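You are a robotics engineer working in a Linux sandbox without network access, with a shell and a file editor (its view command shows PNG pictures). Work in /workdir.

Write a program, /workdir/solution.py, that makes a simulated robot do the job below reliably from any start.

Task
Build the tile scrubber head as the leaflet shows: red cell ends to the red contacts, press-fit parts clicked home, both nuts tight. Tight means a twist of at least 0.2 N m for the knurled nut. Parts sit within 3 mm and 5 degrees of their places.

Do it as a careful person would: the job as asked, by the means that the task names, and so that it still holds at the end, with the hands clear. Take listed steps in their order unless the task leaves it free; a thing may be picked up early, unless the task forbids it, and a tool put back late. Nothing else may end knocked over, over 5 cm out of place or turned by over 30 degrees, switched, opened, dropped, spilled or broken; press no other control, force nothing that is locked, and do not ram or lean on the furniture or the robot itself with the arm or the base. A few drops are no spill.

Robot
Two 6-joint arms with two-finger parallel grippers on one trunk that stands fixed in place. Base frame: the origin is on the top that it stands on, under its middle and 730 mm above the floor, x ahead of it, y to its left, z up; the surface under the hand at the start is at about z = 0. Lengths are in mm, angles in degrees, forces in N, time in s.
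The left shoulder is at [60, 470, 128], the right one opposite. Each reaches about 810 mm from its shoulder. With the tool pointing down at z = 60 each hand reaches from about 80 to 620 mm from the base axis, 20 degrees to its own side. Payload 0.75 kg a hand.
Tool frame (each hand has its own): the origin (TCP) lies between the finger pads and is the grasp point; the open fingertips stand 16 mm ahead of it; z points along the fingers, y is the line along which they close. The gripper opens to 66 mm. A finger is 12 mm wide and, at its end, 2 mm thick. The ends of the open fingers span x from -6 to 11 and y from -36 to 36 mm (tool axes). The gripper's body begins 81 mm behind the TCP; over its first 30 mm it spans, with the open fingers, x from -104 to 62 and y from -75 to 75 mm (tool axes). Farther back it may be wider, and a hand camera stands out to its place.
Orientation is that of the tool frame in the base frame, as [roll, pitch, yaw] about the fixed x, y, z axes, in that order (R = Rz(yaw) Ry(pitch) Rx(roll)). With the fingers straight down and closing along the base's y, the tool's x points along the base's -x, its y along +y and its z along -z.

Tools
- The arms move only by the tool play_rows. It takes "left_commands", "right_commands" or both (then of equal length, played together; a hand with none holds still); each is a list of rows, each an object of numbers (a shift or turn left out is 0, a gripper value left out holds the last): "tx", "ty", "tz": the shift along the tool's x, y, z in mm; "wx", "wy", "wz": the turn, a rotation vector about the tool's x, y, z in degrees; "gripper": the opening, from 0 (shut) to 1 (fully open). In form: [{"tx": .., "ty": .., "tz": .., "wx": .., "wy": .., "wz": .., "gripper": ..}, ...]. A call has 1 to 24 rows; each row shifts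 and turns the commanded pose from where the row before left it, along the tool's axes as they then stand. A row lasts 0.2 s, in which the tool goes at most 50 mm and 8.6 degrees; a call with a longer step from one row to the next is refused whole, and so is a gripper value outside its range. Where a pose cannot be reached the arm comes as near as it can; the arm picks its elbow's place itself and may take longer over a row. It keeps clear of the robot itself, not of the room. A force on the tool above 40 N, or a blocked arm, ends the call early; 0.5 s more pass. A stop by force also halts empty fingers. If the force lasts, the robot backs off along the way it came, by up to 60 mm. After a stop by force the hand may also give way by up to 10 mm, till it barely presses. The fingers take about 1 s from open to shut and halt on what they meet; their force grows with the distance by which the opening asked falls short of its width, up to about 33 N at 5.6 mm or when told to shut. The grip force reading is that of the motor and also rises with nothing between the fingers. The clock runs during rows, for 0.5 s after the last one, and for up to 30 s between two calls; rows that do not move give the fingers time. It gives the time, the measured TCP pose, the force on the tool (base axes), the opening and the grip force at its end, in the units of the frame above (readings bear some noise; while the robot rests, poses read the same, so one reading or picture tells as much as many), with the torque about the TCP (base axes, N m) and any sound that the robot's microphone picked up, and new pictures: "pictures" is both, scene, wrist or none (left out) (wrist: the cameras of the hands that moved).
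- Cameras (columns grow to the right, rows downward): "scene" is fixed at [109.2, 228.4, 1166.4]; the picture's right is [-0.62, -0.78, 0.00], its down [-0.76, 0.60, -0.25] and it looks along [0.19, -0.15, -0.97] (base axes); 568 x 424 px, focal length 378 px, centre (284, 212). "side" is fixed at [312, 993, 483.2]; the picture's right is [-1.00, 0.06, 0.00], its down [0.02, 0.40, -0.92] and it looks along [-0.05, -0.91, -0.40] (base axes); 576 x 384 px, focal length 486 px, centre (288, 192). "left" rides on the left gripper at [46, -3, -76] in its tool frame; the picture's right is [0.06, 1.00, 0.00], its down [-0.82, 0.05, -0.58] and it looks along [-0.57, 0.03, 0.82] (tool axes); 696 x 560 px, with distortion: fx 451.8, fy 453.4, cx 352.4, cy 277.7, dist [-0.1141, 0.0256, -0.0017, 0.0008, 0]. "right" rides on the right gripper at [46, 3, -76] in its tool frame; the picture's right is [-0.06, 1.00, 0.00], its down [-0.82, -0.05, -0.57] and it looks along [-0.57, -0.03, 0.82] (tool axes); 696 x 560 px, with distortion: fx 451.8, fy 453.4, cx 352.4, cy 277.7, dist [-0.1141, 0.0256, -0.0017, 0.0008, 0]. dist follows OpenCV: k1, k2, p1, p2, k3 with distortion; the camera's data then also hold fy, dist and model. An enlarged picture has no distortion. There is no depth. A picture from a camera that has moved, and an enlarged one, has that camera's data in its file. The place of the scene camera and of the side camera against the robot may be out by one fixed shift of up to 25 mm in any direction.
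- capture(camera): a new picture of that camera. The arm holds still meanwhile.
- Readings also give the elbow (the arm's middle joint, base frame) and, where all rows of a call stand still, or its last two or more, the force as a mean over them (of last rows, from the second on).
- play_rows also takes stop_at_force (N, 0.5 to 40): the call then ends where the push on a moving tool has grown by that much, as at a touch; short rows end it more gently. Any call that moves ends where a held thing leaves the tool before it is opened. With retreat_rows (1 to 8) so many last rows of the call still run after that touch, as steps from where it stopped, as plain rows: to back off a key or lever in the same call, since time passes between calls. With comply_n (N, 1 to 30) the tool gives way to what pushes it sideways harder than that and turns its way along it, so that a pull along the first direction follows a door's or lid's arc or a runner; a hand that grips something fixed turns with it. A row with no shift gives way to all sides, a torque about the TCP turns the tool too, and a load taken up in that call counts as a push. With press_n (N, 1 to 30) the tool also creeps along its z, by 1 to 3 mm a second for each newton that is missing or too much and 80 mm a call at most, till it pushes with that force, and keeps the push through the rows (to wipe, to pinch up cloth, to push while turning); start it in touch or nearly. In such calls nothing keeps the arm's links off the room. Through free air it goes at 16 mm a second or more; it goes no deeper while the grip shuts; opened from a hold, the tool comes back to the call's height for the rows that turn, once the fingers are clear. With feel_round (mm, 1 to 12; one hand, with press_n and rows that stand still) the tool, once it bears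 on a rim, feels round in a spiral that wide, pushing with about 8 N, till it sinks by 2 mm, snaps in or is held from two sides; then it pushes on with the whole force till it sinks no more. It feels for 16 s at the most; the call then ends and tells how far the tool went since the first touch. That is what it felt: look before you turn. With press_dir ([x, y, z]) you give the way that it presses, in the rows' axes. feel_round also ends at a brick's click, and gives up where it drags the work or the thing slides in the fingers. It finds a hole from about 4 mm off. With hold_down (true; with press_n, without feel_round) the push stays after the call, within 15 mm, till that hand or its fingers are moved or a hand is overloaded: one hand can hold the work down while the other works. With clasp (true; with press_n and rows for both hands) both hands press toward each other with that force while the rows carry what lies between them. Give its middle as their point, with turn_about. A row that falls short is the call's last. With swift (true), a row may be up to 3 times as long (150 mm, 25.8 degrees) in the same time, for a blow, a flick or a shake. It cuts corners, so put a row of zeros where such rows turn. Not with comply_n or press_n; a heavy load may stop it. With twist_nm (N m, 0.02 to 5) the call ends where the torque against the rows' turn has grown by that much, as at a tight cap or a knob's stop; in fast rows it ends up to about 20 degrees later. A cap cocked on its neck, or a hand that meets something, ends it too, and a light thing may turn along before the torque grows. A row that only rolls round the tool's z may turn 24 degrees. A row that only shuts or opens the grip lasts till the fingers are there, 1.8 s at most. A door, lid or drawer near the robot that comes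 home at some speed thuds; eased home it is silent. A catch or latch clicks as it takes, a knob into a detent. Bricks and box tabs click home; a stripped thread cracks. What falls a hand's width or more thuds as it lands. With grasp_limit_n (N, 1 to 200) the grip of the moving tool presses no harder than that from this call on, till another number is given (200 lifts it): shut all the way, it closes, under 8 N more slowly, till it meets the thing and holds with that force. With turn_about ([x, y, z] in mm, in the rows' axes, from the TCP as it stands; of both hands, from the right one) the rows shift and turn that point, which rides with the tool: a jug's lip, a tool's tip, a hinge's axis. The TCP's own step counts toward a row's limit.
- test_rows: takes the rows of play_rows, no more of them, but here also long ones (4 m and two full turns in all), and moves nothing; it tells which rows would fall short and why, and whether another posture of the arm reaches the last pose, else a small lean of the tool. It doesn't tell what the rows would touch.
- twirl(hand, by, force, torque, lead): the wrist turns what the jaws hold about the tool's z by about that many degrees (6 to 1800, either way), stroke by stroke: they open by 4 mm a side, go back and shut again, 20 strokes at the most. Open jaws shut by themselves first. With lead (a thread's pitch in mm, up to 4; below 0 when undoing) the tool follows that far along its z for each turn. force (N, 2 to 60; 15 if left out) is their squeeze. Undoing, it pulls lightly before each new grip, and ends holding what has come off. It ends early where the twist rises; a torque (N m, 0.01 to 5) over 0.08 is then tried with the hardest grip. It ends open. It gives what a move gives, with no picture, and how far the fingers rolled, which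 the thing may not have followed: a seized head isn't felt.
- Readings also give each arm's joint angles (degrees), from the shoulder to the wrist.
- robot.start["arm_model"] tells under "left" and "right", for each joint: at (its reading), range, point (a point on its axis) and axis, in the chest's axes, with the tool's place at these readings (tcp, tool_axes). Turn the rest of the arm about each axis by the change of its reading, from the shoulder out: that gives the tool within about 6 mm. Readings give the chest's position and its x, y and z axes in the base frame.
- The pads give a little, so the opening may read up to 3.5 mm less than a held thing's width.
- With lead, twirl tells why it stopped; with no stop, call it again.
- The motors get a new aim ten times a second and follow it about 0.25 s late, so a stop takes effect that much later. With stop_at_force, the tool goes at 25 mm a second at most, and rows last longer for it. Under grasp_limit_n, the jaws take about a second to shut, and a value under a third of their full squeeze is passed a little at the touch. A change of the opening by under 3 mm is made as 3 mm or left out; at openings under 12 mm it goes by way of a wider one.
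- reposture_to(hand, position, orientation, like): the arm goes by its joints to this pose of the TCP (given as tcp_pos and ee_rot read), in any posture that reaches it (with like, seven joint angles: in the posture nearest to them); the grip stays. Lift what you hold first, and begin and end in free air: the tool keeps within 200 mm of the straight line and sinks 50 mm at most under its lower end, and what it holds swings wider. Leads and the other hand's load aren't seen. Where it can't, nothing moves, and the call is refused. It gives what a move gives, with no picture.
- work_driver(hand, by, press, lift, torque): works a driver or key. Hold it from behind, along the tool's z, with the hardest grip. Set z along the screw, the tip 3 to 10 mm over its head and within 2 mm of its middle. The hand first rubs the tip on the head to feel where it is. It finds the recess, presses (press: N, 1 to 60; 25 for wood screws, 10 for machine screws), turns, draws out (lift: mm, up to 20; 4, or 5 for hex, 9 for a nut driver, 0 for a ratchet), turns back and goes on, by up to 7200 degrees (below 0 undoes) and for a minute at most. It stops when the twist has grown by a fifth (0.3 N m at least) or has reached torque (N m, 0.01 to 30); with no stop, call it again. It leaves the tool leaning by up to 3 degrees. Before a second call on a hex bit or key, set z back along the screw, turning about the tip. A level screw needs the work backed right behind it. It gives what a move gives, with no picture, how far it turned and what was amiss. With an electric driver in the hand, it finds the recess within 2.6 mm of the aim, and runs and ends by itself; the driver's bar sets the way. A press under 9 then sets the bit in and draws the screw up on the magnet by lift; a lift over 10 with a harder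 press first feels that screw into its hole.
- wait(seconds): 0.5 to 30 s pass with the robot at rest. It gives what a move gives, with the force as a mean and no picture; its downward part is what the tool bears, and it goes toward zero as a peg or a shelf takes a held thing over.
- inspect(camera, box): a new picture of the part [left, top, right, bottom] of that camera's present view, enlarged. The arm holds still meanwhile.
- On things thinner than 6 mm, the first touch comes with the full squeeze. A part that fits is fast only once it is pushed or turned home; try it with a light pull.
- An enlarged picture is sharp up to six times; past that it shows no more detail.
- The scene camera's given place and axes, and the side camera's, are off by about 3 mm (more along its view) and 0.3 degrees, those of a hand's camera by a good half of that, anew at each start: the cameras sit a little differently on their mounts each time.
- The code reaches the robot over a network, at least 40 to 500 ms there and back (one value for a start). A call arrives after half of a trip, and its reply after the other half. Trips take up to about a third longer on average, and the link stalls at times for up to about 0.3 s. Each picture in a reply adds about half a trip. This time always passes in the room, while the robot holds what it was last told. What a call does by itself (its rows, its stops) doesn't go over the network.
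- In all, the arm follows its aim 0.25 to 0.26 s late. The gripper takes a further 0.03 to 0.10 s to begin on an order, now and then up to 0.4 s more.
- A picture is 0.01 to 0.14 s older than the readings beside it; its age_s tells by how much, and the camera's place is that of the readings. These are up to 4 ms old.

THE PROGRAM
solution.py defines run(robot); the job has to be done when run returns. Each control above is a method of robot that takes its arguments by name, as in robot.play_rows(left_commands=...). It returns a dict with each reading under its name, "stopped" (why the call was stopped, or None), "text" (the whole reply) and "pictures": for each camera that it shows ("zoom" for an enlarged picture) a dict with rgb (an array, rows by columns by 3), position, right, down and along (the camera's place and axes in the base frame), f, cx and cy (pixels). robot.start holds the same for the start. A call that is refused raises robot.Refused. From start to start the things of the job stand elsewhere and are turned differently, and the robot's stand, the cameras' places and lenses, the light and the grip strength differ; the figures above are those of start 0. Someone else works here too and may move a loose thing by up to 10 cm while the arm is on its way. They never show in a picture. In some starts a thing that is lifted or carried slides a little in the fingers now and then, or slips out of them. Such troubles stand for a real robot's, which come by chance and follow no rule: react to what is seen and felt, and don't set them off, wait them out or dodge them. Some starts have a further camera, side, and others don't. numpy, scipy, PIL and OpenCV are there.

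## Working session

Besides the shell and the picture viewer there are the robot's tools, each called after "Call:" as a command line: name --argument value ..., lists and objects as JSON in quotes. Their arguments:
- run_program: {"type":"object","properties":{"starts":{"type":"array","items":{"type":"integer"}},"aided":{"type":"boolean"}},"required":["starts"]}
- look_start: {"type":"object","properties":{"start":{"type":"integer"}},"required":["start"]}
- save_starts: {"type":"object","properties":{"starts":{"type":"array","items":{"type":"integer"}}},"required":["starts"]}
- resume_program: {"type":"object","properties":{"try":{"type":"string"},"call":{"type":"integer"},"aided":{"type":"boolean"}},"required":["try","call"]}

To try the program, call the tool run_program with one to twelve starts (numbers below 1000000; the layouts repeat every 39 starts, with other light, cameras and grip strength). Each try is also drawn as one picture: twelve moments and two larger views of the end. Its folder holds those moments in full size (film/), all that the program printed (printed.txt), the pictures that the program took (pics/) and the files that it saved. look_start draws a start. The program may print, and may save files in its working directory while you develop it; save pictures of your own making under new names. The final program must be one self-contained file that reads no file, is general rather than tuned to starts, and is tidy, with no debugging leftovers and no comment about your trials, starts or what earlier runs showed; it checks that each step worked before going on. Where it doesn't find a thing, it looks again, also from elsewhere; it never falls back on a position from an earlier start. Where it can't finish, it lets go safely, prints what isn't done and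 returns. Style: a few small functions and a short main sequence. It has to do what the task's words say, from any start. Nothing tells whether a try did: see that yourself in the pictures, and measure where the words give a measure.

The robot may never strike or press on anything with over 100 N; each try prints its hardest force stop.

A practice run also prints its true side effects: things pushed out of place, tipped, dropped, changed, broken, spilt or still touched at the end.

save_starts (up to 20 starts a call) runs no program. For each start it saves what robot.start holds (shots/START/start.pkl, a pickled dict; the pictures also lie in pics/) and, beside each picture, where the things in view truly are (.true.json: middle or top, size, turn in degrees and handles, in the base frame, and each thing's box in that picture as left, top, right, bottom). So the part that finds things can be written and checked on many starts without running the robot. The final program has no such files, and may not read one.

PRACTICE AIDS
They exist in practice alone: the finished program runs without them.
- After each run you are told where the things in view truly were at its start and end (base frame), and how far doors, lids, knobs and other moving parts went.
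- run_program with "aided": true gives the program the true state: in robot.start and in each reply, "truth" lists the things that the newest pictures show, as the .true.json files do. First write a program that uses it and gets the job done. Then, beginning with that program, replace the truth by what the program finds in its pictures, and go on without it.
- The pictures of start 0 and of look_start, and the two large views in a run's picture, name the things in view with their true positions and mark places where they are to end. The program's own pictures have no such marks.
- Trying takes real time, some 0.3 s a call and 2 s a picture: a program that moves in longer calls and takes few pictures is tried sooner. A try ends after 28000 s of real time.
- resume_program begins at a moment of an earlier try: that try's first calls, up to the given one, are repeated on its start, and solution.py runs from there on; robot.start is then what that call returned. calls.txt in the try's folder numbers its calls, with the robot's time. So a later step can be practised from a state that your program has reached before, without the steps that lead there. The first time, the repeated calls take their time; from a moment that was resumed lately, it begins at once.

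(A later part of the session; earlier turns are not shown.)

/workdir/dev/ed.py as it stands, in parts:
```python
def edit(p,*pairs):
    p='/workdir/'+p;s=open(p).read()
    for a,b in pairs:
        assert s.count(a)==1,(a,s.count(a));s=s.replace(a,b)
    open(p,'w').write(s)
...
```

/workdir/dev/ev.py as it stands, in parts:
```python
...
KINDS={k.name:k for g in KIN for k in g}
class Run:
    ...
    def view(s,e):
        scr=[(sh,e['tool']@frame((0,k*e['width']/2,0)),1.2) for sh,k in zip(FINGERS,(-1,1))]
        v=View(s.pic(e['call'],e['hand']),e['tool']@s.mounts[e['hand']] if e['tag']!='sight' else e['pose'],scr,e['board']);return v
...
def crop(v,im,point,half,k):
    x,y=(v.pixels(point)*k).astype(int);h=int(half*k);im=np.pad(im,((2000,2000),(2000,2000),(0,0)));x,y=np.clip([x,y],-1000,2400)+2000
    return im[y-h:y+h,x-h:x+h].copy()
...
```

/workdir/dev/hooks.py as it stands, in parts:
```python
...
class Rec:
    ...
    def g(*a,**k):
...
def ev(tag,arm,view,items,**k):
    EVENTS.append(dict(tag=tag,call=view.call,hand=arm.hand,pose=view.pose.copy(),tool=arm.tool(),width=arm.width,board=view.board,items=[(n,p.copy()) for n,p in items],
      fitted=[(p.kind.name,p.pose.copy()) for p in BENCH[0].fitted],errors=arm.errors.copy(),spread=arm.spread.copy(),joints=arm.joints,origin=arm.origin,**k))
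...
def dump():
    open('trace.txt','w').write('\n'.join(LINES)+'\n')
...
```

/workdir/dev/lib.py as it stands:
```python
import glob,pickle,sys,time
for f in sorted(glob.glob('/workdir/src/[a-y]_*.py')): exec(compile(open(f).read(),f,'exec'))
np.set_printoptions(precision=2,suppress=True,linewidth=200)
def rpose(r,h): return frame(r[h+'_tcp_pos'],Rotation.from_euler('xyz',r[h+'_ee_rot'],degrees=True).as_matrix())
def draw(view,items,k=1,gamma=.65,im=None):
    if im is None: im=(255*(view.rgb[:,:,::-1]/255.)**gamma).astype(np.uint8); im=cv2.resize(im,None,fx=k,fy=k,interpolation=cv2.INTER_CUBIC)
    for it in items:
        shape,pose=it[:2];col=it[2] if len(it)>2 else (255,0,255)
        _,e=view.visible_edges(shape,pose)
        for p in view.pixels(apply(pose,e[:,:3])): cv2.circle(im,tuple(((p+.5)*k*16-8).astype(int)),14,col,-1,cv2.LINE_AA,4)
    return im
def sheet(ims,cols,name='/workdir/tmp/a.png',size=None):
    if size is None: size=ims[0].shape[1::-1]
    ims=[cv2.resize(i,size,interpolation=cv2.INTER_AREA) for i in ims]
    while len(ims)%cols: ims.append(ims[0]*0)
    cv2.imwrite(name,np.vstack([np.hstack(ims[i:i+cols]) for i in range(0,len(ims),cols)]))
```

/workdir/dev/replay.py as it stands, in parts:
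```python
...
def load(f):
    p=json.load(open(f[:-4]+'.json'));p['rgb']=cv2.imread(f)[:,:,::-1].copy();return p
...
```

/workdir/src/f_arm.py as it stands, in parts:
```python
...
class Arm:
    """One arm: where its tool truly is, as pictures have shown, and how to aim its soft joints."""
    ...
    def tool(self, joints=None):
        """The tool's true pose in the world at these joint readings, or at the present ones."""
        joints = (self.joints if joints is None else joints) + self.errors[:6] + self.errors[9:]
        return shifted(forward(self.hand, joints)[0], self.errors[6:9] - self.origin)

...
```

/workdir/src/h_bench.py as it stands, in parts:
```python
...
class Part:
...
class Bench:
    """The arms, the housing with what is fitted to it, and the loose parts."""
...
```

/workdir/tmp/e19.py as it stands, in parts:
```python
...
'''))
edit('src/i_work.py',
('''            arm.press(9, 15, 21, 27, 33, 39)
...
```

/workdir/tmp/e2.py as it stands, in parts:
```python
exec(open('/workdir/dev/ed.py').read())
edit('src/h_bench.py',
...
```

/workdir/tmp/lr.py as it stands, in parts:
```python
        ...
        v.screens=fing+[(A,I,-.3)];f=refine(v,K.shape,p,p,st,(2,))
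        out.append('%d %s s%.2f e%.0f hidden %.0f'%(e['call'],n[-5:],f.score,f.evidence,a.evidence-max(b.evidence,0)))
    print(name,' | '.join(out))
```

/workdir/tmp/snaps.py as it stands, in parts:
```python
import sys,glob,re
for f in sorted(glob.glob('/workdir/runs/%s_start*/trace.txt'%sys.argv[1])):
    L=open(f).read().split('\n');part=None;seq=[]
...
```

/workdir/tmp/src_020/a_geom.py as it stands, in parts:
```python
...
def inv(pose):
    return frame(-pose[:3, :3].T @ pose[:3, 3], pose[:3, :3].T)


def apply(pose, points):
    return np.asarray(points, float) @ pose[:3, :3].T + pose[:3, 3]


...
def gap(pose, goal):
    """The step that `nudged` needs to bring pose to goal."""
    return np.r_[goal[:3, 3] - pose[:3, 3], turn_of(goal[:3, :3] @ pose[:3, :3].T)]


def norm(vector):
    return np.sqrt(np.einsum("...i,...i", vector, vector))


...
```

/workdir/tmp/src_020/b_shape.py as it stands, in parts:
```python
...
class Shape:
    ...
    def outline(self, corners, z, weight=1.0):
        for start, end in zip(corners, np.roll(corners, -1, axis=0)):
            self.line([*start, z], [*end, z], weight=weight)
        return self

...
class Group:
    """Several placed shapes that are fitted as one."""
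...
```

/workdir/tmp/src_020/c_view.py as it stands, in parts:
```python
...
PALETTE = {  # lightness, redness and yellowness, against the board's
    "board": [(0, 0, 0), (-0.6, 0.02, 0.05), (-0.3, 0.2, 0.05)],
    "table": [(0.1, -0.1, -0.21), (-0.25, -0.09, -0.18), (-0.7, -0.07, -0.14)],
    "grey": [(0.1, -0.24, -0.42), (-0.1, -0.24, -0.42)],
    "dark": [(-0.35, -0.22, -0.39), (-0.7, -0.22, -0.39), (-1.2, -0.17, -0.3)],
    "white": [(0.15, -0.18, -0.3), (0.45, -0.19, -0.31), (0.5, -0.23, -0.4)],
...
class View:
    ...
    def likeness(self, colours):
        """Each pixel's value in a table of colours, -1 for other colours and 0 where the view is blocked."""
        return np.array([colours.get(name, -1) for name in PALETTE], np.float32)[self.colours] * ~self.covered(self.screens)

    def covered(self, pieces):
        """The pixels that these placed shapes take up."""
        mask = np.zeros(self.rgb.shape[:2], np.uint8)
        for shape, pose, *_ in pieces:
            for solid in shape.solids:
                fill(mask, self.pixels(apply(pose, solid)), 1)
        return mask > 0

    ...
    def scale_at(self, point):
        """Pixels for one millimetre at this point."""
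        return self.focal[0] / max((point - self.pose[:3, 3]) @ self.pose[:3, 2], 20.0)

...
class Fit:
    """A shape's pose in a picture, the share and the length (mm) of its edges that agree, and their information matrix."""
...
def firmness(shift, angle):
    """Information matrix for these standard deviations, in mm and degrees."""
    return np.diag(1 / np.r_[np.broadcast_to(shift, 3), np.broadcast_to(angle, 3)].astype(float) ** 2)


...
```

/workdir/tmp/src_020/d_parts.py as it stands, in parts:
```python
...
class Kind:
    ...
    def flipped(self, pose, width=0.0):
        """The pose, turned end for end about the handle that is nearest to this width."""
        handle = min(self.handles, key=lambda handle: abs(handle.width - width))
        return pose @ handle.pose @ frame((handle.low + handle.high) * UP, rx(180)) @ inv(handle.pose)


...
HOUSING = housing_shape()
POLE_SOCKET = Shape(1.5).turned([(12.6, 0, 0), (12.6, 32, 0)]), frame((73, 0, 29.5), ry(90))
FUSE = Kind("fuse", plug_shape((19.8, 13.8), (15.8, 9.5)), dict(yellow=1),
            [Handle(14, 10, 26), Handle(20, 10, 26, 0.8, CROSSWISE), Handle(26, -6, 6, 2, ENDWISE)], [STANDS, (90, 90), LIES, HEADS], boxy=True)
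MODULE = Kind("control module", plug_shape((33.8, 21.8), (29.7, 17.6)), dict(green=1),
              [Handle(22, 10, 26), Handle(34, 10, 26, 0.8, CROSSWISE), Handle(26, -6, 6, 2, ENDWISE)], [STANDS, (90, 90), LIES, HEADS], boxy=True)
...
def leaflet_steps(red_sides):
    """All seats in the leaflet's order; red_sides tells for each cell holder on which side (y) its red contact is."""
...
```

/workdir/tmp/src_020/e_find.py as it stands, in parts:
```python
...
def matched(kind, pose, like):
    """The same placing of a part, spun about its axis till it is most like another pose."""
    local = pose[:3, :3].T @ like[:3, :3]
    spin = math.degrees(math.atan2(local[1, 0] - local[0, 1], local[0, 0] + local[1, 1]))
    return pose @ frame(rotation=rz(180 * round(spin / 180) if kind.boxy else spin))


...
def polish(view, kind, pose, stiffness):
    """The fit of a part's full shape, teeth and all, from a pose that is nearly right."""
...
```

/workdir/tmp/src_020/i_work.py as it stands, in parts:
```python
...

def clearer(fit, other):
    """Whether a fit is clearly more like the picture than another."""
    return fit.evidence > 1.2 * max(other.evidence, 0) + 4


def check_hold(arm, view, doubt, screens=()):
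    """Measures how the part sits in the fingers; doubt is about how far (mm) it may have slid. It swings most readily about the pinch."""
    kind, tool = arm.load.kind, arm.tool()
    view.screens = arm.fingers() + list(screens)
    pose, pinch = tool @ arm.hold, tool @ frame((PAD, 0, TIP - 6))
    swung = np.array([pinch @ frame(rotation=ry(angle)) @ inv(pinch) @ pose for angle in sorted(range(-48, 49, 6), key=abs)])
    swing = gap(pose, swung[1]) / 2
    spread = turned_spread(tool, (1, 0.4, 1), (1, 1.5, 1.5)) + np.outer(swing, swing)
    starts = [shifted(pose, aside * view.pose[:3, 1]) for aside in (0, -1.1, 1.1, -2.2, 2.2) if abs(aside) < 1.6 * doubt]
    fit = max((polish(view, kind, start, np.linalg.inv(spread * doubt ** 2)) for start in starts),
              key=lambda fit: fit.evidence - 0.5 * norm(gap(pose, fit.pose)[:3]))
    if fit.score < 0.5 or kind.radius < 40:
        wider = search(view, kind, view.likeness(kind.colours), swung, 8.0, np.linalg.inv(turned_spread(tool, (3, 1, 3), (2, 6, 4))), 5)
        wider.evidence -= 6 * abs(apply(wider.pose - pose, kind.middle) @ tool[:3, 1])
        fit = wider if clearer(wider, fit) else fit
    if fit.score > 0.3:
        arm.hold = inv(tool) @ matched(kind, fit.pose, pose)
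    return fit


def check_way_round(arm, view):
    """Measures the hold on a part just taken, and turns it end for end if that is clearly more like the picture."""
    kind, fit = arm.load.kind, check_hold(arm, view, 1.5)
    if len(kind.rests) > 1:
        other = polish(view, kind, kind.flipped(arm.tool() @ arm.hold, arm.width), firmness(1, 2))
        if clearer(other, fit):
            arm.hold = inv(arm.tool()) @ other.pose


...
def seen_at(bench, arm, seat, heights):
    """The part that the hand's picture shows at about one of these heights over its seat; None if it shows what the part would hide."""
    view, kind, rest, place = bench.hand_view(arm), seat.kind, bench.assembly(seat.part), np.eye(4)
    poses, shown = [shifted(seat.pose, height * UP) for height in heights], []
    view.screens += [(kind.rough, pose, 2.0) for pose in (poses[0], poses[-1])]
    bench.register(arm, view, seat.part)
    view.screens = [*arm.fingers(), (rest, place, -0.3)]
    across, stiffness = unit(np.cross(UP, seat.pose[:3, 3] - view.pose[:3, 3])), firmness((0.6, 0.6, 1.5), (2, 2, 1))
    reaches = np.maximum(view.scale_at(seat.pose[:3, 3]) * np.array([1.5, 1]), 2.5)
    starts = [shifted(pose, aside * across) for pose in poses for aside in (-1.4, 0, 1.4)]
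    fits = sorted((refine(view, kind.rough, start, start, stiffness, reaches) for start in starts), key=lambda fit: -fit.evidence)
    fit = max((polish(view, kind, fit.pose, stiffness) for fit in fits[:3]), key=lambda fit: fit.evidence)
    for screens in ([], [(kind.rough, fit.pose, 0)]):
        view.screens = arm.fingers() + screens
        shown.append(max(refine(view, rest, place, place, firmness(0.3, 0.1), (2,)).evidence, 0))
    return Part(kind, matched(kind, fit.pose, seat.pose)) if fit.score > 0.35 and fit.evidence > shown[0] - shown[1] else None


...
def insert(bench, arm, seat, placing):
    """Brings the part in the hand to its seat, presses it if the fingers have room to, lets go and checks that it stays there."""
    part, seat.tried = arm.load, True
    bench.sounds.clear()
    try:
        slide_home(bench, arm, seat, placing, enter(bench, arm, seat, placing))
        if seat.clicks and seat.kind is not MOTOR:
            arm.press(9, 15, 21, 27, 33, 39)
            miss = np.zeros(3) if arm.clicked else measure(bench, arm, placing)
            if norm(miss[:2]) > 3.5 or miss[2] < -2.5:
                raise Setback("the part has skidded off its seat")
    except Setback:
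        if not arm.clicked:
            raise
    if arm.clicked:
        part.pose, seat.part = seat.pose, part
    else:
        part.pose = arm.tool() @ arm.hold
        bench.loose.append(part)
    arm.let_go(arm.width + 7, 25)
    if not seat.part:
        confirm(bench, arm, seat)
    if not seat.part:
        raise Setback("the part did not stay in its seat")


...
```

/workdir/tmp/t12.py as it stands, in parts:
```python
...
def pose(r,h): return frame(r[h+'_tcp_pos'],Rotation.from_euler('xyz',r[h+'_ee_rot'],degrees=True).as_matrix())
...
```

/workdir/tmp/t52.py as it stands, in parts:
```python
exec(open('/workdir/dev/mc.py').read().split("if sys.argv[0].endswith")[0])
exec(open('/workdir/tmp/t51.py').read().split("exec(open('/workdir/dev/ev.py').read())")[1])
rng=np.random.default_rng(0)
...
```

```bash
cd /workdir && cat > tmp/e3.py <<'EOF'
exec(open('/workdir/dev/ed.py').read())
edit('src/i_work.py',
('''def clearer(fit, other):''','''def vetted(view, kind, fit):
    """The fit, less the evidence against it: a small block has few edges, but its colour may not spill over its outline."""
    if kind in (FUSE, MODULE):
        scale = view.scale_at(fit.pose[:3, 3])
        outside = cv2.distanceTransform(np.uint8(~view.covered([(kind.rough, fit.pose)])), cv2.DIST_L2, 3) / scale
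        fit.evidence -= np.sum((view.likeness(kind.colours) > 0) & (outside > 0.4) & (outside < 3)) / scale ** 2 / 3
    return fit


def clearer(fit, other):'''),
('''    fit = max((polish(view, kind, start, np.linalg.inv(spread * doubt ** 2)) for start in starts),''',
 '''    fit = max((vetted(view, kind, polish(view, kind, start, np.linalg.inv(spread * doubt ** 2))) for start in starts),'''),
('''        wider.evidence -= 6 * abs(''','''        vetted(view, kind, wider).evidence -= 6 * abs('''),
('''        other = polish(view, kind, kind.flipped(arm.tool() @ arm.hold, arm.width), firmness(1, 2))''',
 '''        other = vetted(view, kind, polish(view, kind, kind.flipped(arm.tool() @ arm.hold, arm.width), firmness(1, 2)))'''),
('''    fit = max((polish(view, kind, fit.pose, stiffness) for fit in fits[:3]), key=lambda fit: fit.evidence)''',
 '''    fit = max((vetted(view, kind, polish(view, kind, fit.pose, stiffness)) for fit in fits[:3]), key=lambda fit: fit.evidence)'''),
('''            if norm(miss[:2]) > 3.5 or miss[2] < -2.5:
''','''            if norm(miss[:2]) > 3.5 or not -2.5 < miss[2] < seat.depth - 2.3:
'''),
)
EOF
python3 tmp/e3.py; sed -n 142,169p src/d_parts.py | cut -c1-220; sed -n 108,117p src/d_parts.py | cut -c1-220; for f in runs/019_start*/trace.txt runs/020_start*/trace.txt; do awk -v f=$f '/ PART /{p=$4" "$5} /dip .* push (9|15|21|27|33|39) /{pr=1} /  off /{if(pr) print f,p,$0; pr=0} /HEARD|let go|SETBACK in (insert|line_up|measure)/{pr=0}' $f; done | cut -c1-120 | head -60
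```

```text
class Seat:
    """A part's pose in the assembly, its way in from the mouth, the play there, how high it may seem after a light push, and if it clicks."""

    def __init__(self, kind, pose, depth, play=1.2, slack=3, clicks=False):
        self.kind, self.pose, self.depth, self.play, self.slack, self.clicks = kind, pose, depth, play, slack, clicks
        self.part, self.tried, self.tamps, self.past_grips = None, False, 0, []


def seats_of(kind, places, z, mouth, rotation=np.eye(3), **fit):
    return [Seat(kind, frame((*place, z), rotation), mouth - z, **fit) for place in places]


def leaflet_steps(red_sides):
    """All seats in the leaflet's order; red_sides tells for each cell holder on which side (y) its red contact is."""
    cells = [Seat(CELL, frame((x, y - 32.7 * end, DECK + 11.6), rx(-90 * end)), 14.2, slack=8.5, clicks=True)
             for (x, y), end in zip(CRADLES, red_sides)]
    return [*seats_of(FUSE, [FUSE_SOCKET], DECK, DECK + 9.25, rz(90), slack=8.5, clicks=True),
            *seats_of(MODULE, [MODULE_SOCKET], DECK, DECK + 9.25, rz(90), slack=8.5, clicks=True),
            *seats_of(MOTOR, [WELL], DECK - 20, DECK, slack=3.5, clicks=True),
            *cells,
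            *seats_of(IDLER, IDLER_PINS, BOSS, BOSS + 13),
            *seats_of(PINION, [WELL], DECK + 13.9, DECK + 25, play=0.8, slack=5, clicks=True),
            *seats_of(DRIVE, DRIVE_PINS, BOSS, BOSS + 13),
            *seats_of(PLATE, [(0, 0)], SOLE, SHAFT_TOP, play=1.8, slack=6),
            *seats_of(NUT, STUDS, SOLE + 4 + THREAD, RIM + 17.3),
            *seats_of(DISC, DRIVE_PINS, SOLE + 6.6, SHAFT_TOP),
            *seats_of(RING, DRIVE_PINS, SOLE + 11.6, SOLE + 22.6, play=0.9, slack=5.5),
            *seats_of(LOCK, DRIVE_PINS, SOLE + 22.6, SHAFT_TOP, slack=8, clicks=True)]
        return pose @ handle.pose @ frame((handle.low + handle.high) * UP, rx(180)) @ inv(handle.pose)


STANDS, LIES, HEADS = (0, 0), (90, 0), (180, 0)
HOUSING = housing_shape()
POLE_SOCKET = Shape(1.5).turned([(12.6, 0, 0), (12.6, 32, 0)]), frame((73, 0, 29.5), ry(90))
FUSE = Kind("fuse", plug_shape((19.8, 13.8), (15.8, 9.5)), dict(yellow=1),
            [Handle(14, 10, 26), Handle(20, 10, 26, 0.8, CROSSWISE), Handle(26, -6, 6, 2, ENDWISE)], [STANDS, (90, 90), LIES, HEADS], boxy=True)
MODULE = Kind("control module", plug_shape((33.8, 21.8), (29.7, 17.6)), dict(green=1),
              [Handle(22, 10, 26), Handle(34, 10, 26, 0.8, CROSSWISE), Handle(26, -6, 6, 2, ENDWISE)], [STANDS, (90, 90), LIES, HEADS], boxy=True)
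runs/019_start32/trace.txt 0 fuse   74  234.4   off [-0.4 -0.8  4.6]
runs/019_start32/trace.txt 7 pinion  204  617.4   off [-0.7  0.  -0. ]
runs/019_start33/trace.txt 1 control   64  166.3   off [-0.8 -0.2  2.2]
runs/019_start33/trace.txt 3 cell  132  344.5   off [-0.6  1.   4.4]
runs/019_start34/trace.txt 7 pinion  162  461.1   off [-0.5  0.5  2.6]
runs/019_start35/trace.txt 1 control   98  260.3   off [-2.4 -1.   4. ]
runs/019_start35/trace.txt 7 pinion  238  681.2   off [-2.8 -0.  -4.2]
runs/019_start35/trace.txt 7 pinion  252  712.0   off [-0.9 -0.1 -0.2]
runs/019_start36/trace.txt 18 brush  529 1451.7   off [0.7 2.2 3.6]
runs/019_start39/trace.txt 1 control   70  177.3   off [ 0.  -0.2  3.9]
runs/019_start39/trace.txt 1 control  235  488.8   off [-0.2 -1.4  4.9]
runs/019_start39/trace.txt 7 pinion  537 1111.0   off [-0.9  0.5 -0.6]
runs/019_start43/trace.txt 1 control  107  275.4   off [-1.4 -0.   5.3]
runs/019_start60/trace.txt 3 cell  140  345.4   off [-0.7 -0.2  2.4]
runs/019_start60/trace.txt 7 pinion  240  610.5   off [-0.1 -0.3  1.5]
runs/019_start67/trace.txt 3 cell  111  267.8   off [-0.1  0.5  3.8]
runs/020_start40/trace.txt 0 fuse   57  151.5   off [0.7 0.3 7.4]
runs/020_start45/trace.txt 0 fuse   57  153.9   off [ 0.7 -0.9  8.3]
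runs/020_start46/trace.txt 3 cell  114  306.5   off [-0.9 -0.9 -2.8]
runs/020_start46/trace.txt 7 pinion  224  581.5   off [0.5 0.  1.2]
runs/020_start47/trace.txt 7 pinion  171  438.1   off [-1.   0.4 -1. ]
runs/020_start48/trace.txt 1 control   56  143.1   off [0.2 0.1 5.2]
runs/020_start50/trace.txt 0 fuse   49  110.7   off [0.4 0.2 2.3]
runs/020_start76/trace.txt 1 control   79  223.2   off [-0.7  0.6  8. ]
runs/020_start80/trace.txt 1 control   80  230.3   off [0.5 0.6 3.5]
```

```bash
cd /workdir && python3 -c "
exec(open('dev/lib.py').read())
print([(s.kind.name,round(s.depth,1),s.slack) for s in leaflet_steps([1,1]) if s.clicks])"; awk '$1>=60 && $1<=100' runs/020_start76/trace.txt | cut -c1-170 | head -70
```

```text
[('fuse', 9.3, 8.5), ('control module', 9.3, 8.5), ('motor', 20.0, 3.5), ('cell', 14.2, 8.5), ('cell', 14.2, 8.5), ('pinion', 11.1, 5), ('brush lock', 10.6, 8), ('brush lock', 10.6, 8)]
  61  178.4   stroke from [-2.1  1.1 -3.3] to [1.3 0.6 0.4] [-0.1 -0.2  0.1]
  62  179.6   fingers 0 -> 32.7 tip [144.4 -14.6  17.8]
  63  182.1   let go None w32.7
  63  182.1   hold s0.90 e45 slid [ 1.8 -0.1  1.1  0.1  4.6  0.2] at [144.9 -15.6  20.9] ax [-0.5 -4.5] F [23.9 16.8 -0.4] w32.7
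  63  182.1   flipped e43 
  63  182.1  place SEAT tooltilt 25 q [  56.   35.   71.  -24.   62. -114.]
  65  192.7   register True s0.63 e501 [ 0.3 -1.  -0.5 -0.1 -0.  -0.2]
  65  192.7   hold s0.83 e42 slid [ 0.2  0.1 -1.1  0.1 -1.1 -0.3] at [ 45.1 -52.6  50.9] ax [ 0.3 -1.1] F [ 0.2 -0.7  4.7] w32.7
  65  192.7   off [ 1.2  2.2 14.4]
  66  195.0   stroke from [0.7 1.9 9.4] to [0.7 1.8 1.1] [-0.2  0.4 -0.4]
  66  195.0   register True s0.63 e483 [-0.2 -0.2 -0.3 -0.   0.  -0. ]
  66  195.0   hold s0.82 e41 slid [-0.1  0.  -0.1  0.  -0.5 -0. ] at [ 44.7 -52.9  42.4] ax [ 0.6 -0.1] F [-3.  -6.8  1.8] w32.7
  66  195.0   off [0.8 2.  5.9]
  67  197.7   stroke from [0.3 1.5 0.9] to [ 0.8 -0.2 -6.1] [-0.3  0.1 -0.1]
  67  197.7   register True s0.65 e457 [ 0.3 -0.1 -0.1  0.  -0.  -0. ]
  67  197.7   hold s0.74 e35 slid [ 0.2  0.   0.5 -0.   1.  -0.1] at [ 45.9 -54.7  35.1] ax [-1.2 -0.1] F [ 7.6 10.2  3.7] w32.7
  67  197.7   off [ 1.6  0.3 -1.4]
  68  200.4   stroke from [ 1.5 -0.3 -6.4] to [-0.8  0.7 -6.2] [0.2 0.1 0.1]
  68  200.4   register True s0.63 e452 [ 0.1 -0.1  0.1 -0.  -0.   0. ]
  68  200.4   hold s0.80 e39 slid [-0.   0.  -0.4  0.  -0.5  0. ] at [ 43.4 -53.9  35.7] ax [ 0.2 -0.7] F [2.4 5.  1.2] w32.7
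  68  200.4   off [-0.5  1.  -0.7]
  68  200.4  lined up h -0.7
  69  202.9   dip 7.3 push 2 went [-0.2 -0.4 -0.1] F [ 2.4  7.1 14.2]
  69  202.9   register True s0.63 e471 [-0.  -0.1 -0.   0.   0.  -0.1]
  69  202.9   hold s0.81 e40 slid [-0.1 -0.   0.1 -0.  -0.   0.1] at [ 43.1 -54.4  35.5] ax [ 0.2 -0.5] F [ 2.4  7.1 14.2] w32.7
  69  202.9   off [-0.8  0.5 -1. ]
  70  205.2   register True s0.63 e459 [-0.1 -0.1 -0.1 -0.   0.   0. ]
  70  205.2   hold s0.79 e39 slid [-0.   0.  -0.   0.1 -0.2 -0.1] at [ 43.3 -54.3  35.3] ax [-0.3 -0.3] F [ 0.6  2.8 14.7] w32.7
  70  205.2   off [-0.8  0.7  8.1]
  71  209.4   wiggle
  71  209.4   register True s0.64 e462 [-0.1 -0.1 -0.  -0.  -0.   0. ]
  71  209.4   hold s0.80 e40 slid [ 0.1 -0.   0.1 -0.   0.4 -0.1] at [ 43.7 -54.2  35.3] ax [-1.  -0.6] F [ 7.3 14.5  9.2] w32.7
  71  209.4   off [-0.5  0.7  8.1]
  72  211.7   register True s0.62 e450 [ 0.1 -0.1 -0.1  0.   0.  -0. ]
  72  211.7   hold s0.79 e39 slid [-0.1  0.  -0.1  0.  -0.3 -0.1] at [ 43.5 -54.3  35.3] ax [-0.1 -0.6] F [ -9.1 -12.2   4.6] w32.7
  72  211.7   off [-0.5  0.5  8.1]
  73  215.8   wiggle
  73  215.8   register True s0.64 e471 [-0.1 -0.2  0.1  0.   0.  -0. ]
  73  215.8   hold s0.81 e40 slid [ 0.  -0.   0.1 -0.   0.2  0.1] at [ 43.7 -54.4  35.3] ax [-0.7 -0.5] F [ 5.8 10.8  9. ] w32.7
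  73  215.8   off [-0.4  0.5  8.1]
  74  217.6   dip 1.0 push 9 went [-0. -0.  0.] F [1.7 0.8 9.5]
  75  218.7   dip 1.0 push 15 went [-0. -0.  0.] F [ 5.5  6.5 14.5]
  76  219.8   dip 1.0 push 21 went [-0.2  0.1  0. ] F [ 3.1  2.1 16.8]
  77  220.9   dip 1.0 push 27 went [-0.1 -0.1 -0.1] F [ 9.5 10.5 24.3]
  78  222.3 STOPPED stopped in row 2 (right hand): the force on the tool passed its limit at 40 N (the reading
  78  222.3 SETBACK in dip stopped in row 2 (right hand): the force on the tool passed its limit at 40 N (the reading
  79  223.2   register True s0.64 e459 [ 0.3 -0.1 -0.2  0.  -0.  -0.1]
  79  223.2   hold s0.80 e39 slid [-0.1  0.  -0.1 -0.1 -0.3 -0. ] at [ 43.5 -54.4  35.2] ax [-0.9 -0. ] F [4.1 9.1 4.7] w32.7
  79  223.2   off [-0.7  0.6  8. ]
  80  226.5   let go 40 w39.9
  80  226.5   register True s0.66 e683 [-0.  -0.3  0.1 -0.1  0.  -0.1]
  80  226.5   SEEN s0.51 e29 [-0.2 -0.2  3.5  0.5 -0.8  0.4]
  80  226.5  TAMP
  85  240.6   register True s0.46 e253 [-0.3 -0.5 -0.3 -0.   0.1 -0.1]
  86  243.1   stroke from [ 3.3 -3.7 18. ] to [ 0.5 -1.9 -2.2] [ 0.1 -0.4 -0. ]
  87  245.0   stroke from [ 0.5 -1.9 -2.2] to [-0.9 -0.6 -0. ] [ 0.3 -0.2 -0. ]
  88  247.0   dip 9.0 push 2 went [-1.1  0.7 -2.9] F [-12.5 -12.8   3.3]
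  89  248.3   dip 1.0 push 9 went [ 0.  0. -0.] F [-10.7 -12.3   5.6]
  90  249.4   dip 1.0 push 15 went [ 0.  -0.1 -0.1] F [ 8.8  9.  19.9]
  91  250.5   dip 1.0 push 21 went [-0.1 -0.1  0. ] F [ 8.   8.6 21.7]
  92  251.9 STOPPED stopped in row 2 (right hand): the force on the tool passed its limit at 40 N (the reading
  92  251.9 SETBACK in dip stopped in row 2 (right hand): the force on the tool passed its limit at 40 N (the reading
  93  253.2   dip 1.0 push 33 went [-4.2 -2.8 -4.7] F [ 1.1  3.9 17.4]
  94  254.6 STOPPED stopped in row 3 (right hand): the force on the tool passed its limit at 40 N (the reading
  94  254.6 SETBACK in dip stopped in row 3 (right hand): the force on the tool passed its limit at 40 N (the reading
  95  255.9   dip 1.0 push 45 went [ 0.1 -0.9 -0.2] F [-10.1 -11.9  20.9]
  96  257.2   dip 1.0 push 22 went [-0.1  0.1 -0.1] F [ 1.4  2.  10.8]
  97  258.5   dip 1.0 push 33 went [-0.1 -0.2  0. ] F [-0.6  0.  19.7]
  98  259.7   dip 1.0 push 40 went [ 0.  -0.1 -0. ] F [ 2.4  1.2 24. ]
  99  260.8   dip 1.0 push 47 went [-0.2 -0.1 -0.4] F [ -9.7 -10.3  20.8]
```

```bash
cd /workdir && cat > tmp/t54.py <<'EOF'
__name__='x'
exec(open('/workdir/dev/ev.py').read())
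ims=[];n=0;SP=[]
for d in sorted(glob.glob('/workdir/runs/%s_start*'%sys.argv[1])):
    name=d.split('/')[-1].replace('_start',':');R=Run(name);last=None
    for i,e in enumerate(R.events):
        if e['tag']!='hold' or e['items'][0][0] not in ('fuse','control module'): continue
        prev=R.events[i-1];first=prev['tag']=='sight';inseat=prev['tag']=='register' and prev['call']==e['call']
        if not first and e['call']%2: continue
        K=KINDS[e['items'][0][0]];v=R.view(e);a=Arm.__new__(Arm);a.tool=lambda:e['tool'];a.width=e['width'];a.load=Part(K,e['prior']);a.hold=inv(e['tool'])@e['prior']
        asm=Group([(HOUSING,np.eye(4)),POLE_SOCKET,*((KINDS[k].core,p) for k,p in e['fitted'])])
        f=check_hold(a,v,1.5 if first else .7,[(asm,np.eye(4),-.3)] if inseat else []);P=e['tool']@a.hold;old=e['items'][0][1];g=gap(old,matched(K,P,old));n+=1
        sp=-3*vetted(v,K,Fit(P)).evidence;so=-3*vetted(v,K,Fit(old)).evidence;SP.append(sp)
        if norm(g[:3])>.8 or norm(g[3:])>2.5 or sp>20:
            print(len(ims),name,e['call'],K.name,'first' if first else '',g.round(1),'spill %.0f -> %.0f'%(so,sp),'s%.2f'%f.score,flush=True)
            im=draw(v,[(K.shape,old,(0,0,255)),(K.shape,P,(255,0,255))],k=3);m=apply(P,K.middle);ims.append(cv2.resize(crop(v,im,m,1.3*K.radius*v.scale_at(m),3),(360,360)))
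print(n,np.percentile(SP,[50,90,99]));pickle.dump(ims,open('/workdir/tmp/ims%s.pkl'%sys.argv[1],'wb'))
EOF
grep -n "^class Fit" -A8 src/c_view.py | cut -c1-200; (timeout 570 python3 tmp/t54.py 019 > tmp/o19.txt 2>&1 &); timeout 570 python3 tmp/t54.py 020 2>&1 | cut -c1-200 | tail -40; sleep 20; cut -c1-200 tmp/o19.txt | tail -40
```

```text
174:class Fit:
175-    """A shape's pose in a picture, the share and the length (mm) of its edges that agree, and their information matrix."""
176-
177-    def __init__(self, pose, score=0.0, evidence=-1e3, information=np.zeros((6, 6))):
178-        self.pose, self.score, self.evidence, self.information = pose, score, evidence, information
179-
180-
181-def refine(view, shape, pose, prior, stiffness, reaches=(8, 5, 3, 2, 2)):
182-    """Pulls a pose onto the picture's edges; stiffness is the information matrix of the prior pose."""
51 020:48 50 control module  [ 0. -0.  0. -0.  0. -0.] spill 3000 -> 3000 s0.69
52 020:48 52 control module  [-0.  0.  0.  0.  0.  0.] spill 3000 -> 3000 s0.68
53 020:48 56 control module  [ 0. -0. -0. -0. -0. -0.] spill 3000 -> 3000 s0.67
54 020:49 34 fuse first [-0.3  0.1  0.1  0.1  0.1  0.1] spill 3001 -> 3000 s0.75
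55 020:49 36 fuse  [ 0. -0.  0. -0. -0.  0.] spill 3000 -> 3000 s0.81
56 020:49 45 fuse first [-0. -0. -0.  0. -0.  0.] spill 3000 -> 3000 s0.74
57 020:49 48 fuse  [-0.  0. -0.  0. -0.  0.] spill 3000 -> 3000 s0.81
58 020:49 65 control module first [-0.  0.  0.  0. -0.  0.] spill 3000 -> 3000 s0.76
59 020:49 68 control module  [-0.  0. -0. -0.  0.  0.] spill 3000 -> 3000 s0.69
60 020:50 38 fuse first [-0. -0. -0. -0.  0.  0.] spill 3000 -> 3000 s0.76
61 020:50 40 fuse  [-0. -0.  0.  0.  0.  0.] spill 3000 -> 3000 s0.82
62 020:50 42 fuse  [ 0.  0. -0.  0. -0.  0.] spill 3000 -> 3000 s0.81
63 020:50 70 control module first [ 0. -0.  0. -0. -0. -0.] spill 3000 -> 3000 s0.78
64 020:50 72 control module  [-0.  0. -0.  0.  0. -0.] spill 3000 -> 3000 s0.71
65 020:76 33 fuse first [ 0. -0. -0.  0. -0. -0.] spill 3009 -> 3009 s0.69
66 020:76 34 fuse  [ 0.  0. -0. -0. -0.  0.] spill 3000 -> 3000 s0.73
67 020:76 43 fuse first [ 0.  0. -0. -0.  0.  0.] spill 3006 -> 3006 s0.76
68 020:76 46 fuse  [-0.  0.  0. -0. -0.  0.] spill 3000 -> 3000 s0.85
69 020:76 63 control module first [ 0.  0. -0.  0. -0. -0.] spill 3000 -> 3000 s0.90
70 020:76 66 control module  [-0.  0.  0.  0.  0. -0.] spill 3000 -> 3000 s0.82
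71 020:76 68 control module  [-0.  0. -0. -0.  0. -0.] spill 3000 -> 3000 s0.80
72 020:76 70 control module  [-0.  0.  0. -0.  0.  0.] spill 3000 -> 3000 s0.79
73 020:76 72 control module  [-0.  0. -0.  0.  0. -0.] spill 3000 -> 3000 s0.79
74 020:78 32 fuse first [ 0.  0.  0.  0. -0. -0.] spill 3000 -> 3000 s0.73
75 020:78 41 fuse first [-3.4 -0.2  4.7  0.4 -6.8  0.5] spill 3053 -> 3000 s0.70
76 020:78 44 fuse  [-0. -0. -0. -0.  0.  0.] spill 3000 -> 3000 s0.83
77 020:78 46 fuse  [ 0. -0. -0.  0.  0. -0.] spill 3000 -> 3000 s0.82
78 020:78 80 control module first [-0. -0. -0.  0.  0. -0.] spill 3006 -> 3006 s0.73
79 020:78 82 control module  [-0.  0. -0.  0.  0.  0.] spill 3000 -> 3000 s0.73
80 020:78 84 control module  [-0.  0. -0. -0.  0.  0.] spill 3000 -> 3000 s0.75
81 020:80 34 fuse first [ 0.  0.  0.  0. -0. -0.] spill 3000 -> 3000 s0.59
82 020:80 45 fuse first [-0. -0.  0. -0. -0. -0.] spill 3000 -> 3000 s0.72
83 020:80 48 fuse  [-0.  0. -0. -0.  0. -0.] spill 3000 -> 3000 s0.68
84 020:80 52 fuse  [ 0.  0.  0. -0. -0. -0.] spill 3000 -> 3000 s0.86
85 020:80 54 fuse  [-0.  0.  0.  0. -0.  0.] spill 3000 -> 3000 s0.86
86 020:80 71 control module first [-0.  0.  0. -0.  0.  0.] spill 3000 -> 3000 s0.77
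87 020:80 72 control module  [ 0. -0.  0. -0. -0. -0.] spill 3000 -> 3000 s0.70
88 020:80 74 control module  [-0.  0.  0.  0.  0. -0.] spill 3000 -> 3000 s0.66
89 020:80 80 control module  [-0. -0. -0. -0. -0. -0.] spill 3000 -> 3000 s0.68
90 [3000.   3000.22 3007.59]
52 019:39 62 control module  [-0.  0. -0. -0. -0.  0.] spill 3000 -> 3000 s0.68
53 019:39 70 control module  [-0. -0.  0.  0.  0. -0.] spill 3000 -> 3000 s0.66
54 019:39 213 control module first [-0.  0.  0.  0.  0.  0.] spill 3000 -> 3000 s0.49
55 019:39 224 control module first [-0.  0.  0. -0. -0. -0.] spill 3002 -> 3002 s0.88
56 019:39 226 control module  [-0. -0.  0. -0.  0. -0.] spill 3000 -> 3000 s0.81
57 019:39 228 control module  [ 0.  0. -0.  0. -0.  0.] spill 3000 -> 3000 s0.80
58 019:39 430 control module  [ 0.8 -0.7 -3.3  1.2 -4.5  0.8] spill 3000 -> 3000 s0.74
59 019:39 432 control module  [ 0. -0.  0. -0.  0.  0.] spill 3000 -> 3000 s0.81
60 019:41 153 fuse first [-0. -0. -0.  0.  0.  0.] spill 3002 -> 3002 s0.81
61 019:41 156 fuse  [ 0.  0.  0. -0. -0.  0.] spill 3000 -> 3000 s0.83
62 019:41 158 fuse  [ 0.  0.  0. -0. -0.  0.] spill 3000 -> 3000 s0.83
63 019:41 171 control module first [-0.  0.  0.  0.  0. -0.] spill 3000 -> 3000 s0.83
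64 019:41 174 control module  [-0. -0.  0. -0.  0.  0.] spill 3000 -> 3000 s0.86
65 019:43 33 fuse first [ 0.  0. -0.  0. -0.  0.] spill 3000 -> 3000 s0.74
66 019:43 34 fuse  [ 0.  0.  0. -0. -0. -0.] spill 3000 -> 3000 s0.77
67 019:43 45 fuse first [ 0. -0. -0. -0. -0.  0.] spill 3000 -> 3000 s0.70
68 019:43 60 fuse first [-0. -0.  0.  0. -0.  0.] spill 3000 -> 3000 s0.58
69 019:43 75 fuse first [-0. -0. -0. -0.  0. -0.] spill 3000 -> 3000 s0.90
70 019:43 76 fuse  [ 0.  0. -0. -0. -0. -0.] spill 3000 -> 3000 s0.82
71 019:43 78 fuse  [ 0.  0.  0. -0. -0. -0.] spill 3000 -> 3000 s0.85
72 019:43 94 control module first [-0.  0. -0.  0.  0. -0.] spill 3000 -> 3000 s0.87
73 019:43 96 control module  [ 0.  0.  0.  0. -0. -0.] spill 3000 -> 3000 s0.79
74 019:43 98 control module  [-0.  0. -0. -0.  0. -0.] spill 3000 -> 3000 s0.83
75 019:43 100 control module  [ 0.  0. -0. -0.  0.  0.] spill 3000 -> 3000 s0.81
76 019:60 32 fuse first [-0. -0. -0. -0.  0. -0.] spill 3004 -> 3004 s0.61
77 019:60 42 fuse first [ 0. -0.  0.  0. -0. -0.] spill 3000 -> 3000 s0.75
78 019:60 51 fuse first [ 0.  0.  0. -0. -0. -0.] spill 3000 -> 3000 s0.80
79 019:60 54 fuse  [ 0.  0.  0.  0.  0. -0.] spill 3000 -> 3000 s0.85
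80 019:60 56 fuse  [ 0.  0. -0. -0. -0.  0.] spill 3000 -> 3000 s0.85
81 019:60 88 control module first [-0.  0. -0.  0.  0. -0.] spill 3000 -> 3000 s0.64
82 019:60 90 control module  [-0.  0.  0.  0.  0. -0.] spill 3000 -> 3000 s0.60
83 019:60 92 control module  [ 0. -0.  0. -0. -0.  0.] spill 3000 -> 3000 s0.60
84 019:67 31 fuse first [ 0. -0.  0. -0. -0. -0.] spill 3000 -> 3000 s0.72
85 019:67 42 fuse first [-0. -0.  0. -0. -0. -0.] spill 3001 -> 3001 s0.86
86 019:67 44 fuse  [ 0. -0. -0. -0.  0.  0.] spill 3000 -> 3000 s0.86
87 019:67 46 fuse  [ 0.  0.  0.  0. -0. -0.] spill 3000 -> 3000 s0.89
88 019:67 48 fuse  [-0. -0. -0. -0.  0.  0.] spill 3000 -> 3000 s0.87
89 019:67 62 control module first [-0.  0. -0. -0.  0. -0.] spill 3000 -> 3000 s0.68
90 019:67 64 control module  [-0.  0. -0.  0. -0. -0.] spill 3000 -> 3000 s0.70
91 [3000.   3000.54 3011.55]
```

```bash
cd /workdir && sed -i 's/Fit(P))/Fit(P,0,0))/; s/Fit(old))/Fit(old,0,0))/' tmp/t54.py; (timeout 570 python3 tmp/t54.py 019 > tmp/o19.txt 2>&1 &); timeout 570 python3 tmp/t54.py 020 2>&1 | cut -c1-200 | tail -20; sleep 12; cut -c1-200 tmp/o19.txt | tail -20; python3 - <<'EOF'
__name__='x'
exec(open('/workdir/dev/ev.py').read())
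sheet(pickle.load(open('/workdir/tmp/ims020.pkl','rb'))+pickle.load(open('/workdir/tmp/ims019.pkl','rb')),5)
EOF
```

```text
0 020:40 42 fuse first [ 2.   0.1  3.2  0.  -5.3 -0.2] spill 46 -> -0 s0.80
1 020:45 42 fuse first [-3.6  0.   4.  -0.3 -5.   0.6] spill 54 -> 1 s0.79
2 020:78 41 fuse first [-3.4 -0.2  4.7  0.4 -6.8  0.5] spill 53 -> -0 s0.70
90 [-0.    0.22  7.59]
0 019:36 44 fuse  [-0.  0. -0. -0.  0. -0.] spill 24 -> 24 s0.71
1 019:39 430 control module  [ 0.8 -0.7 -3.3  1.2 -4.5  0.8] spill -0 -> -0 s0.74
91 [ 0.    0.54 11.55]
```

View /workdir/tmp/a.png

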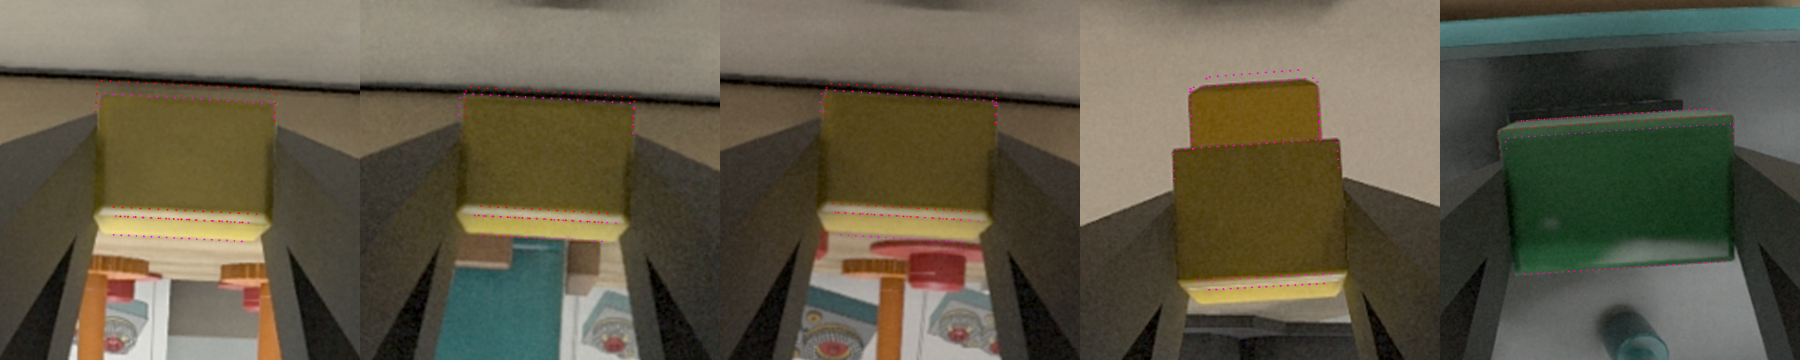

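```bash
cd /workdir && cat > tmp/t55.py <<'EOF'
__name__='x'
exec(open('/workdir/dev/ev.py').read())
REF=[];_r=refine
def refine(*a,**k):
    f=_r(*a,**k);REF.append(f);return f
V=[];_v=vetted
def vetted(v,k,f):
    e=f.evidence;_v(v,k,f);V.append((f.evidence,e,f.score));return f
for d in sorted(glob.glob('/workdir/runs/019_start*')+glob.glob('/workdir/runs/020_start*')):
    name=d.split('/')[-1].replace('_start',':');R=Run(name)
    for e in R.events:
        if e['tag']!='seated' or e['items'][0][0] not in ('fuse','control module'): continue
        K=KINDS[e['items'][0][0]];v=R.view(e);a=Arm.__new__(Arm);a.tool=lambda:e['tool'];a.width=e['width']
        b=Bench.__new__(Bench);b.seats=leaflet_steps([-1,-1]);seat=b.seats[int(K is MODULE)]
        if K is MODULE: b.seats[0].part=Part(FUSE,b.seats[0].pose)
        b.hand_view=lambda a:v;b.register=lambda *x:True;V.clear()
        p=seen_at(b,a,seat,np.arange(0,seat.depth+2,2))
        print(name,e['call'],K.name,p and gap(seat.pose,p.pose).round(1),np.round(max(V),2),'hidden %.0f'%(max(REF[-2].evidence,0)-max(REF[-1].evidence,0)))
EOF
timeout 570 python3 tmp/t55.py 2>&1 | cut -c1-200 | tail -24
```

```text
019:39 422 control module [-1.7 -1.7  9.8 -4.2  0.3  1.6] [47.69 47.69  0.45] hidden -12
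019:43 108 control module [ 0.6 -0.9  2.3  1.6 -3.3 -1.3] [28.26 28.26  0.47] hidden -20
020:40 58 fuse [-0.9  0.1  2.7 -0.4 -0.5  2.4] [16.48 16.48  0.51] hidden -4
020:40 103 fuse None [11.64 11.64  0.31] hidden 5
020:45 58 fuse [-0.3  1.   2.6  1.8 -1.2 -0. ] [12.02 12.02  0.46] hidden -6
020:45 103 fuse None [-0.81 -0.81  0.26] hidden 36
020:45 123 fuse None [-1.07 -1.07  0.25] hidden 31
020:45 143 fuse None [-1.72 -1.72  0.23] hidden 30
020:45 163 fuse None [-3.2  -3.2   0.23] hidden 31
020:45 184 fuse None [-3.1  -3.1   0.22] hidden 33
020:45 204 fuse None [-1.41 -1.41  0.23] hidden 34
020:45 224 fuse None [-4.23 -4.23  0.22] hidden 28
020:45 244 fuse None [-3.03 -3.03  0.22] hidden 34
020:45 265 fuse None [-2.65 -2.65  0.23] hidden 36
020:45 285 fuse None [-2.47 -2.47  0.22] hidden 33
020:45 305 fuse None [-2.24 -2.24  0.23] hidden 34
020:45 325 fuse None [-3.73 -3.73  0.24] hidden 32
020:45 345 fuse None [0.74 0.74 0.26] hidden 32
020:45 365 fuse None [-3.95 -3.95  0.23] hidden 29
020:48 57 control module [ 0.1  0.   4.7  0.9 -0.3 -0.2] [61.41 61.41  0.78] hidden -16
020:48 104 control module [-0.1  0.3  1.2  3.6  1.9 -0.8] [89.87 89.87  0.72] hidden -22
020:50 50 fuse [ 0.1  0.1  4.1  0.   0.3 -0.2] [39.05 39.05  0.72] hidden -4
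020:76 80 control module [-0.2 -0.2  3.5  0.5 -0.8  0.4] [28.67 28.67  0.51] hidden 20
020:80 81 control module [-0.2  0.2  2.7  2.2  1.  -0.3] [56.26 56.26  0.8 ] hidden -5
```

```bash
cd /workdir && python3 - <<'EOF'
exec(open('/workdir/dev/ed.py').read())
edit('src/i_work.py',('''        fit.evidence -= np.sum((view.likeness(kind.colours) > 0) & (outside > 0.4) & (outside < 3)) / scale ** 2 / 3
''','''        own = np.array([name in kind.colours for name in PALETTE])[view.colours]
        fit.evidence -= np.sum(own & (outside > 0.4) & (outside < 3)) / scale ** 2 / 3
'''))
EOF
(timeout 570 python3 tmp/t55.py > tmp/o55.txt 2>&1; timeout 570 python3 tmp/t54.py 019 > tmp/o19.txt 2>&1 ) & timeout 570 python3 tmp/t54.py 020 2>&1 | cut -c1-200 | tail -20; wait; cut -c1-200 tmp/o19.txt | tail -20; grep -v "020:45 [123].. " tmp/o55.txt | cut -c1-150;  python3 - <<'EOF'
__name__='x'
exec(open('/workdir/dev/ev.py').read())
sheet((pickle.load(open('/workdir/tmp/ims020.pkl','rb'))+pickle.load(open('/workdir/tmp/ims019.pkl','rb')))[:20],5)
EOF
```

```text
0 020:40 42 fuse first [ 2.   0.2  3.2  0.  -5.3 -0.2] spill 50 -> 1 s0.80
1 020:40 44 fuse  [-3.6  0.3  1.3  0.8  7.6  0.1] spill 11 -> 4 s0.86
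2 020:40 48 fuse  [-4.   0.2  2.1  0.4  8.7  0. ] spill 7 -> 2 s0.86
3 020:42 32 fuse first [ 0. -0. -0. -0.  0. -0.] spill 40 -> 40 s0.53
4 020:45 42 fuse first [-3.6  0.   4.  -0.3 -5.   0.6] spill 64 -> 1 s0.79
5 020:45 44 fuse  [ 0.  0.  0. -0. -0. -0.] spill 22 -> 22 s0.83
6 020:76 43 fuse first [-2.4  0.3  1.  -0.5 -3.3  0.9] spill 10 -> 8 s0.70
7 020:78 41 fuse first [-3.4 -0.2  4.7  0.4 -6.8  0.5] spill 59 -> 0 s0.70
90 [ 1.69 10.45 24.16]
0 019:32 50 fuse first [ 0. -0. -0.  0.  0. -0.] spill 25 -> 25 s0.74
1 019:32 74 fuse  [0. 0. 0. 0. 0. 0.] spill 21 -> 21 s0.84
2 019:35 71 fuse first [ 0.  0. -0.  0.  0.  0.] spill 41 -> 41 s0.91
3 019:35 72 fuse  [-0. -0.  0. -0.  0. -0.] spill 27 -> 27 s0.90
4 019:36 44 fuse  [-0.  0. -0. -0.  0. -0.] spill 28 -> 28 s0.71
5 019:36 58 fuse first [-0.5 -0.3  1.9  0.6 -2.2 -0.2] spill 3 -> 1 s0.59
6 019:39 228 control module  [ 0.1  0.9 -0.3  0.2 -0.   0.2] spill 28 -> 14 s0.78
7 019:39 430 control module  [ 0.8 -0.7 -3.3  1.2 -4.5  0.8] spill -0 -> 2 s0.74
8 019:43 75 fuse first [-0. -0. -0. -0.  0. -0.] spill 31 -> 31 s0.90
9 019:43 76 fuse  [ 0.  0. -0. -0. -0. -0.] spill 21 -> 21 s0.82
10 019:43 98 control module  [-0.  0. -0. -0.  0. -0.] spill 26 -> 26 s0.83
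11 019:43 100 control module  [ 0.  0. -0. -0.  0.  0.] spill 28 -> 28 s0.81
12 019:60 54 fuse  [ 0.  0.  0.  0.  0. -0.] spill 26 -> 26 s0.85
13 019:60 56 fuse  [ 0.  0. -0. -0. -0.  0.] spill 28 -> 28 s0.85
91 [ 2.43 20.66 32.24]
019:32 75 fuse [ 0.1 -0.1 -1.5 -0.3  0.3  0.5] [22.8  33.33  0.74] hidden -2
019:33 65 control module [-0.9 -0.2  1.2  0.1  3.1 -0.2] [74.88 74.88  0.7 ] hidden 1
019:35 120 control module [-0.1 -0.4  8.  -0.8  2.5  0. ] [93.74 95.05  0.7 ] hidden -31
019:39 90 control module [ 0.5 -1.1  2.2 -1.8 -1.1 -0. ] [ 7.28 17.69  0.36] hidden -9
019:39 134 control module [ 0.2 -1.   2.3 -2.1 -0.3  0.1] [ 6.97 18.84  0.36] hidden -20
019:39 205 control module None [-15.7    4.65   0.25] hidden -11
019:39 236 control module None [ 4.73 35.59  0.57] hidden 8
019:39 284 control module [-1.2 -1.   6.8  0.1 -0.3  1.9] [17.35 24.62  0.37] hidden -1
019:39 352 control module [-0.9  0.8  6.6 -1.9  0.9  2.2] [28.47 31.42  0.38] hidden -13
019:39 395 control module [  0.7  -0.3   2.7 -11.2  -0.6   0.2] [81.45 82.85  0.69] hidden -24
019:39 422 control module [-1.7 -1.7  9.8 -4.2  0.3  1.6] [47.52 47.69  0.45] hidden -12
019:43 108 control module [ 0.6 -0.9  2.6  1.6 -3.6 -1.3] [-0.62 27.84  0.47] hidden -20
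020:40 58 fuse None [-10.67  16.48   0.51] hidden -4
020:40 103 fuse None [-7.27 11.64  0.31] hidden 5
020:45 58 fuse None [-14.83  12.02   0.46] hidden -6
020:48 57 control module [ 0.1  0.   4.7  0.9 -0.3 -0.2] [61.41 61.41  0.78] hidden -16
020:48 104 control module [-0.1  0.3  1.2  3.6  1.9 -0.8] [89.06 89.87  0.72] hidden -22
020:50 50 fuse [ 0.1  0.1  4.1  0.   0.3 -0.2] [39.05 39.05  0.72] hidden -4
020:76 80 control module None [-4.19 28.67  0.51] hidden 20
020:80 81 control module [-0.2  0.2  2.7  2.2  1.  -0.3] [56.26 56.26  0.8 ] hidden -5
```

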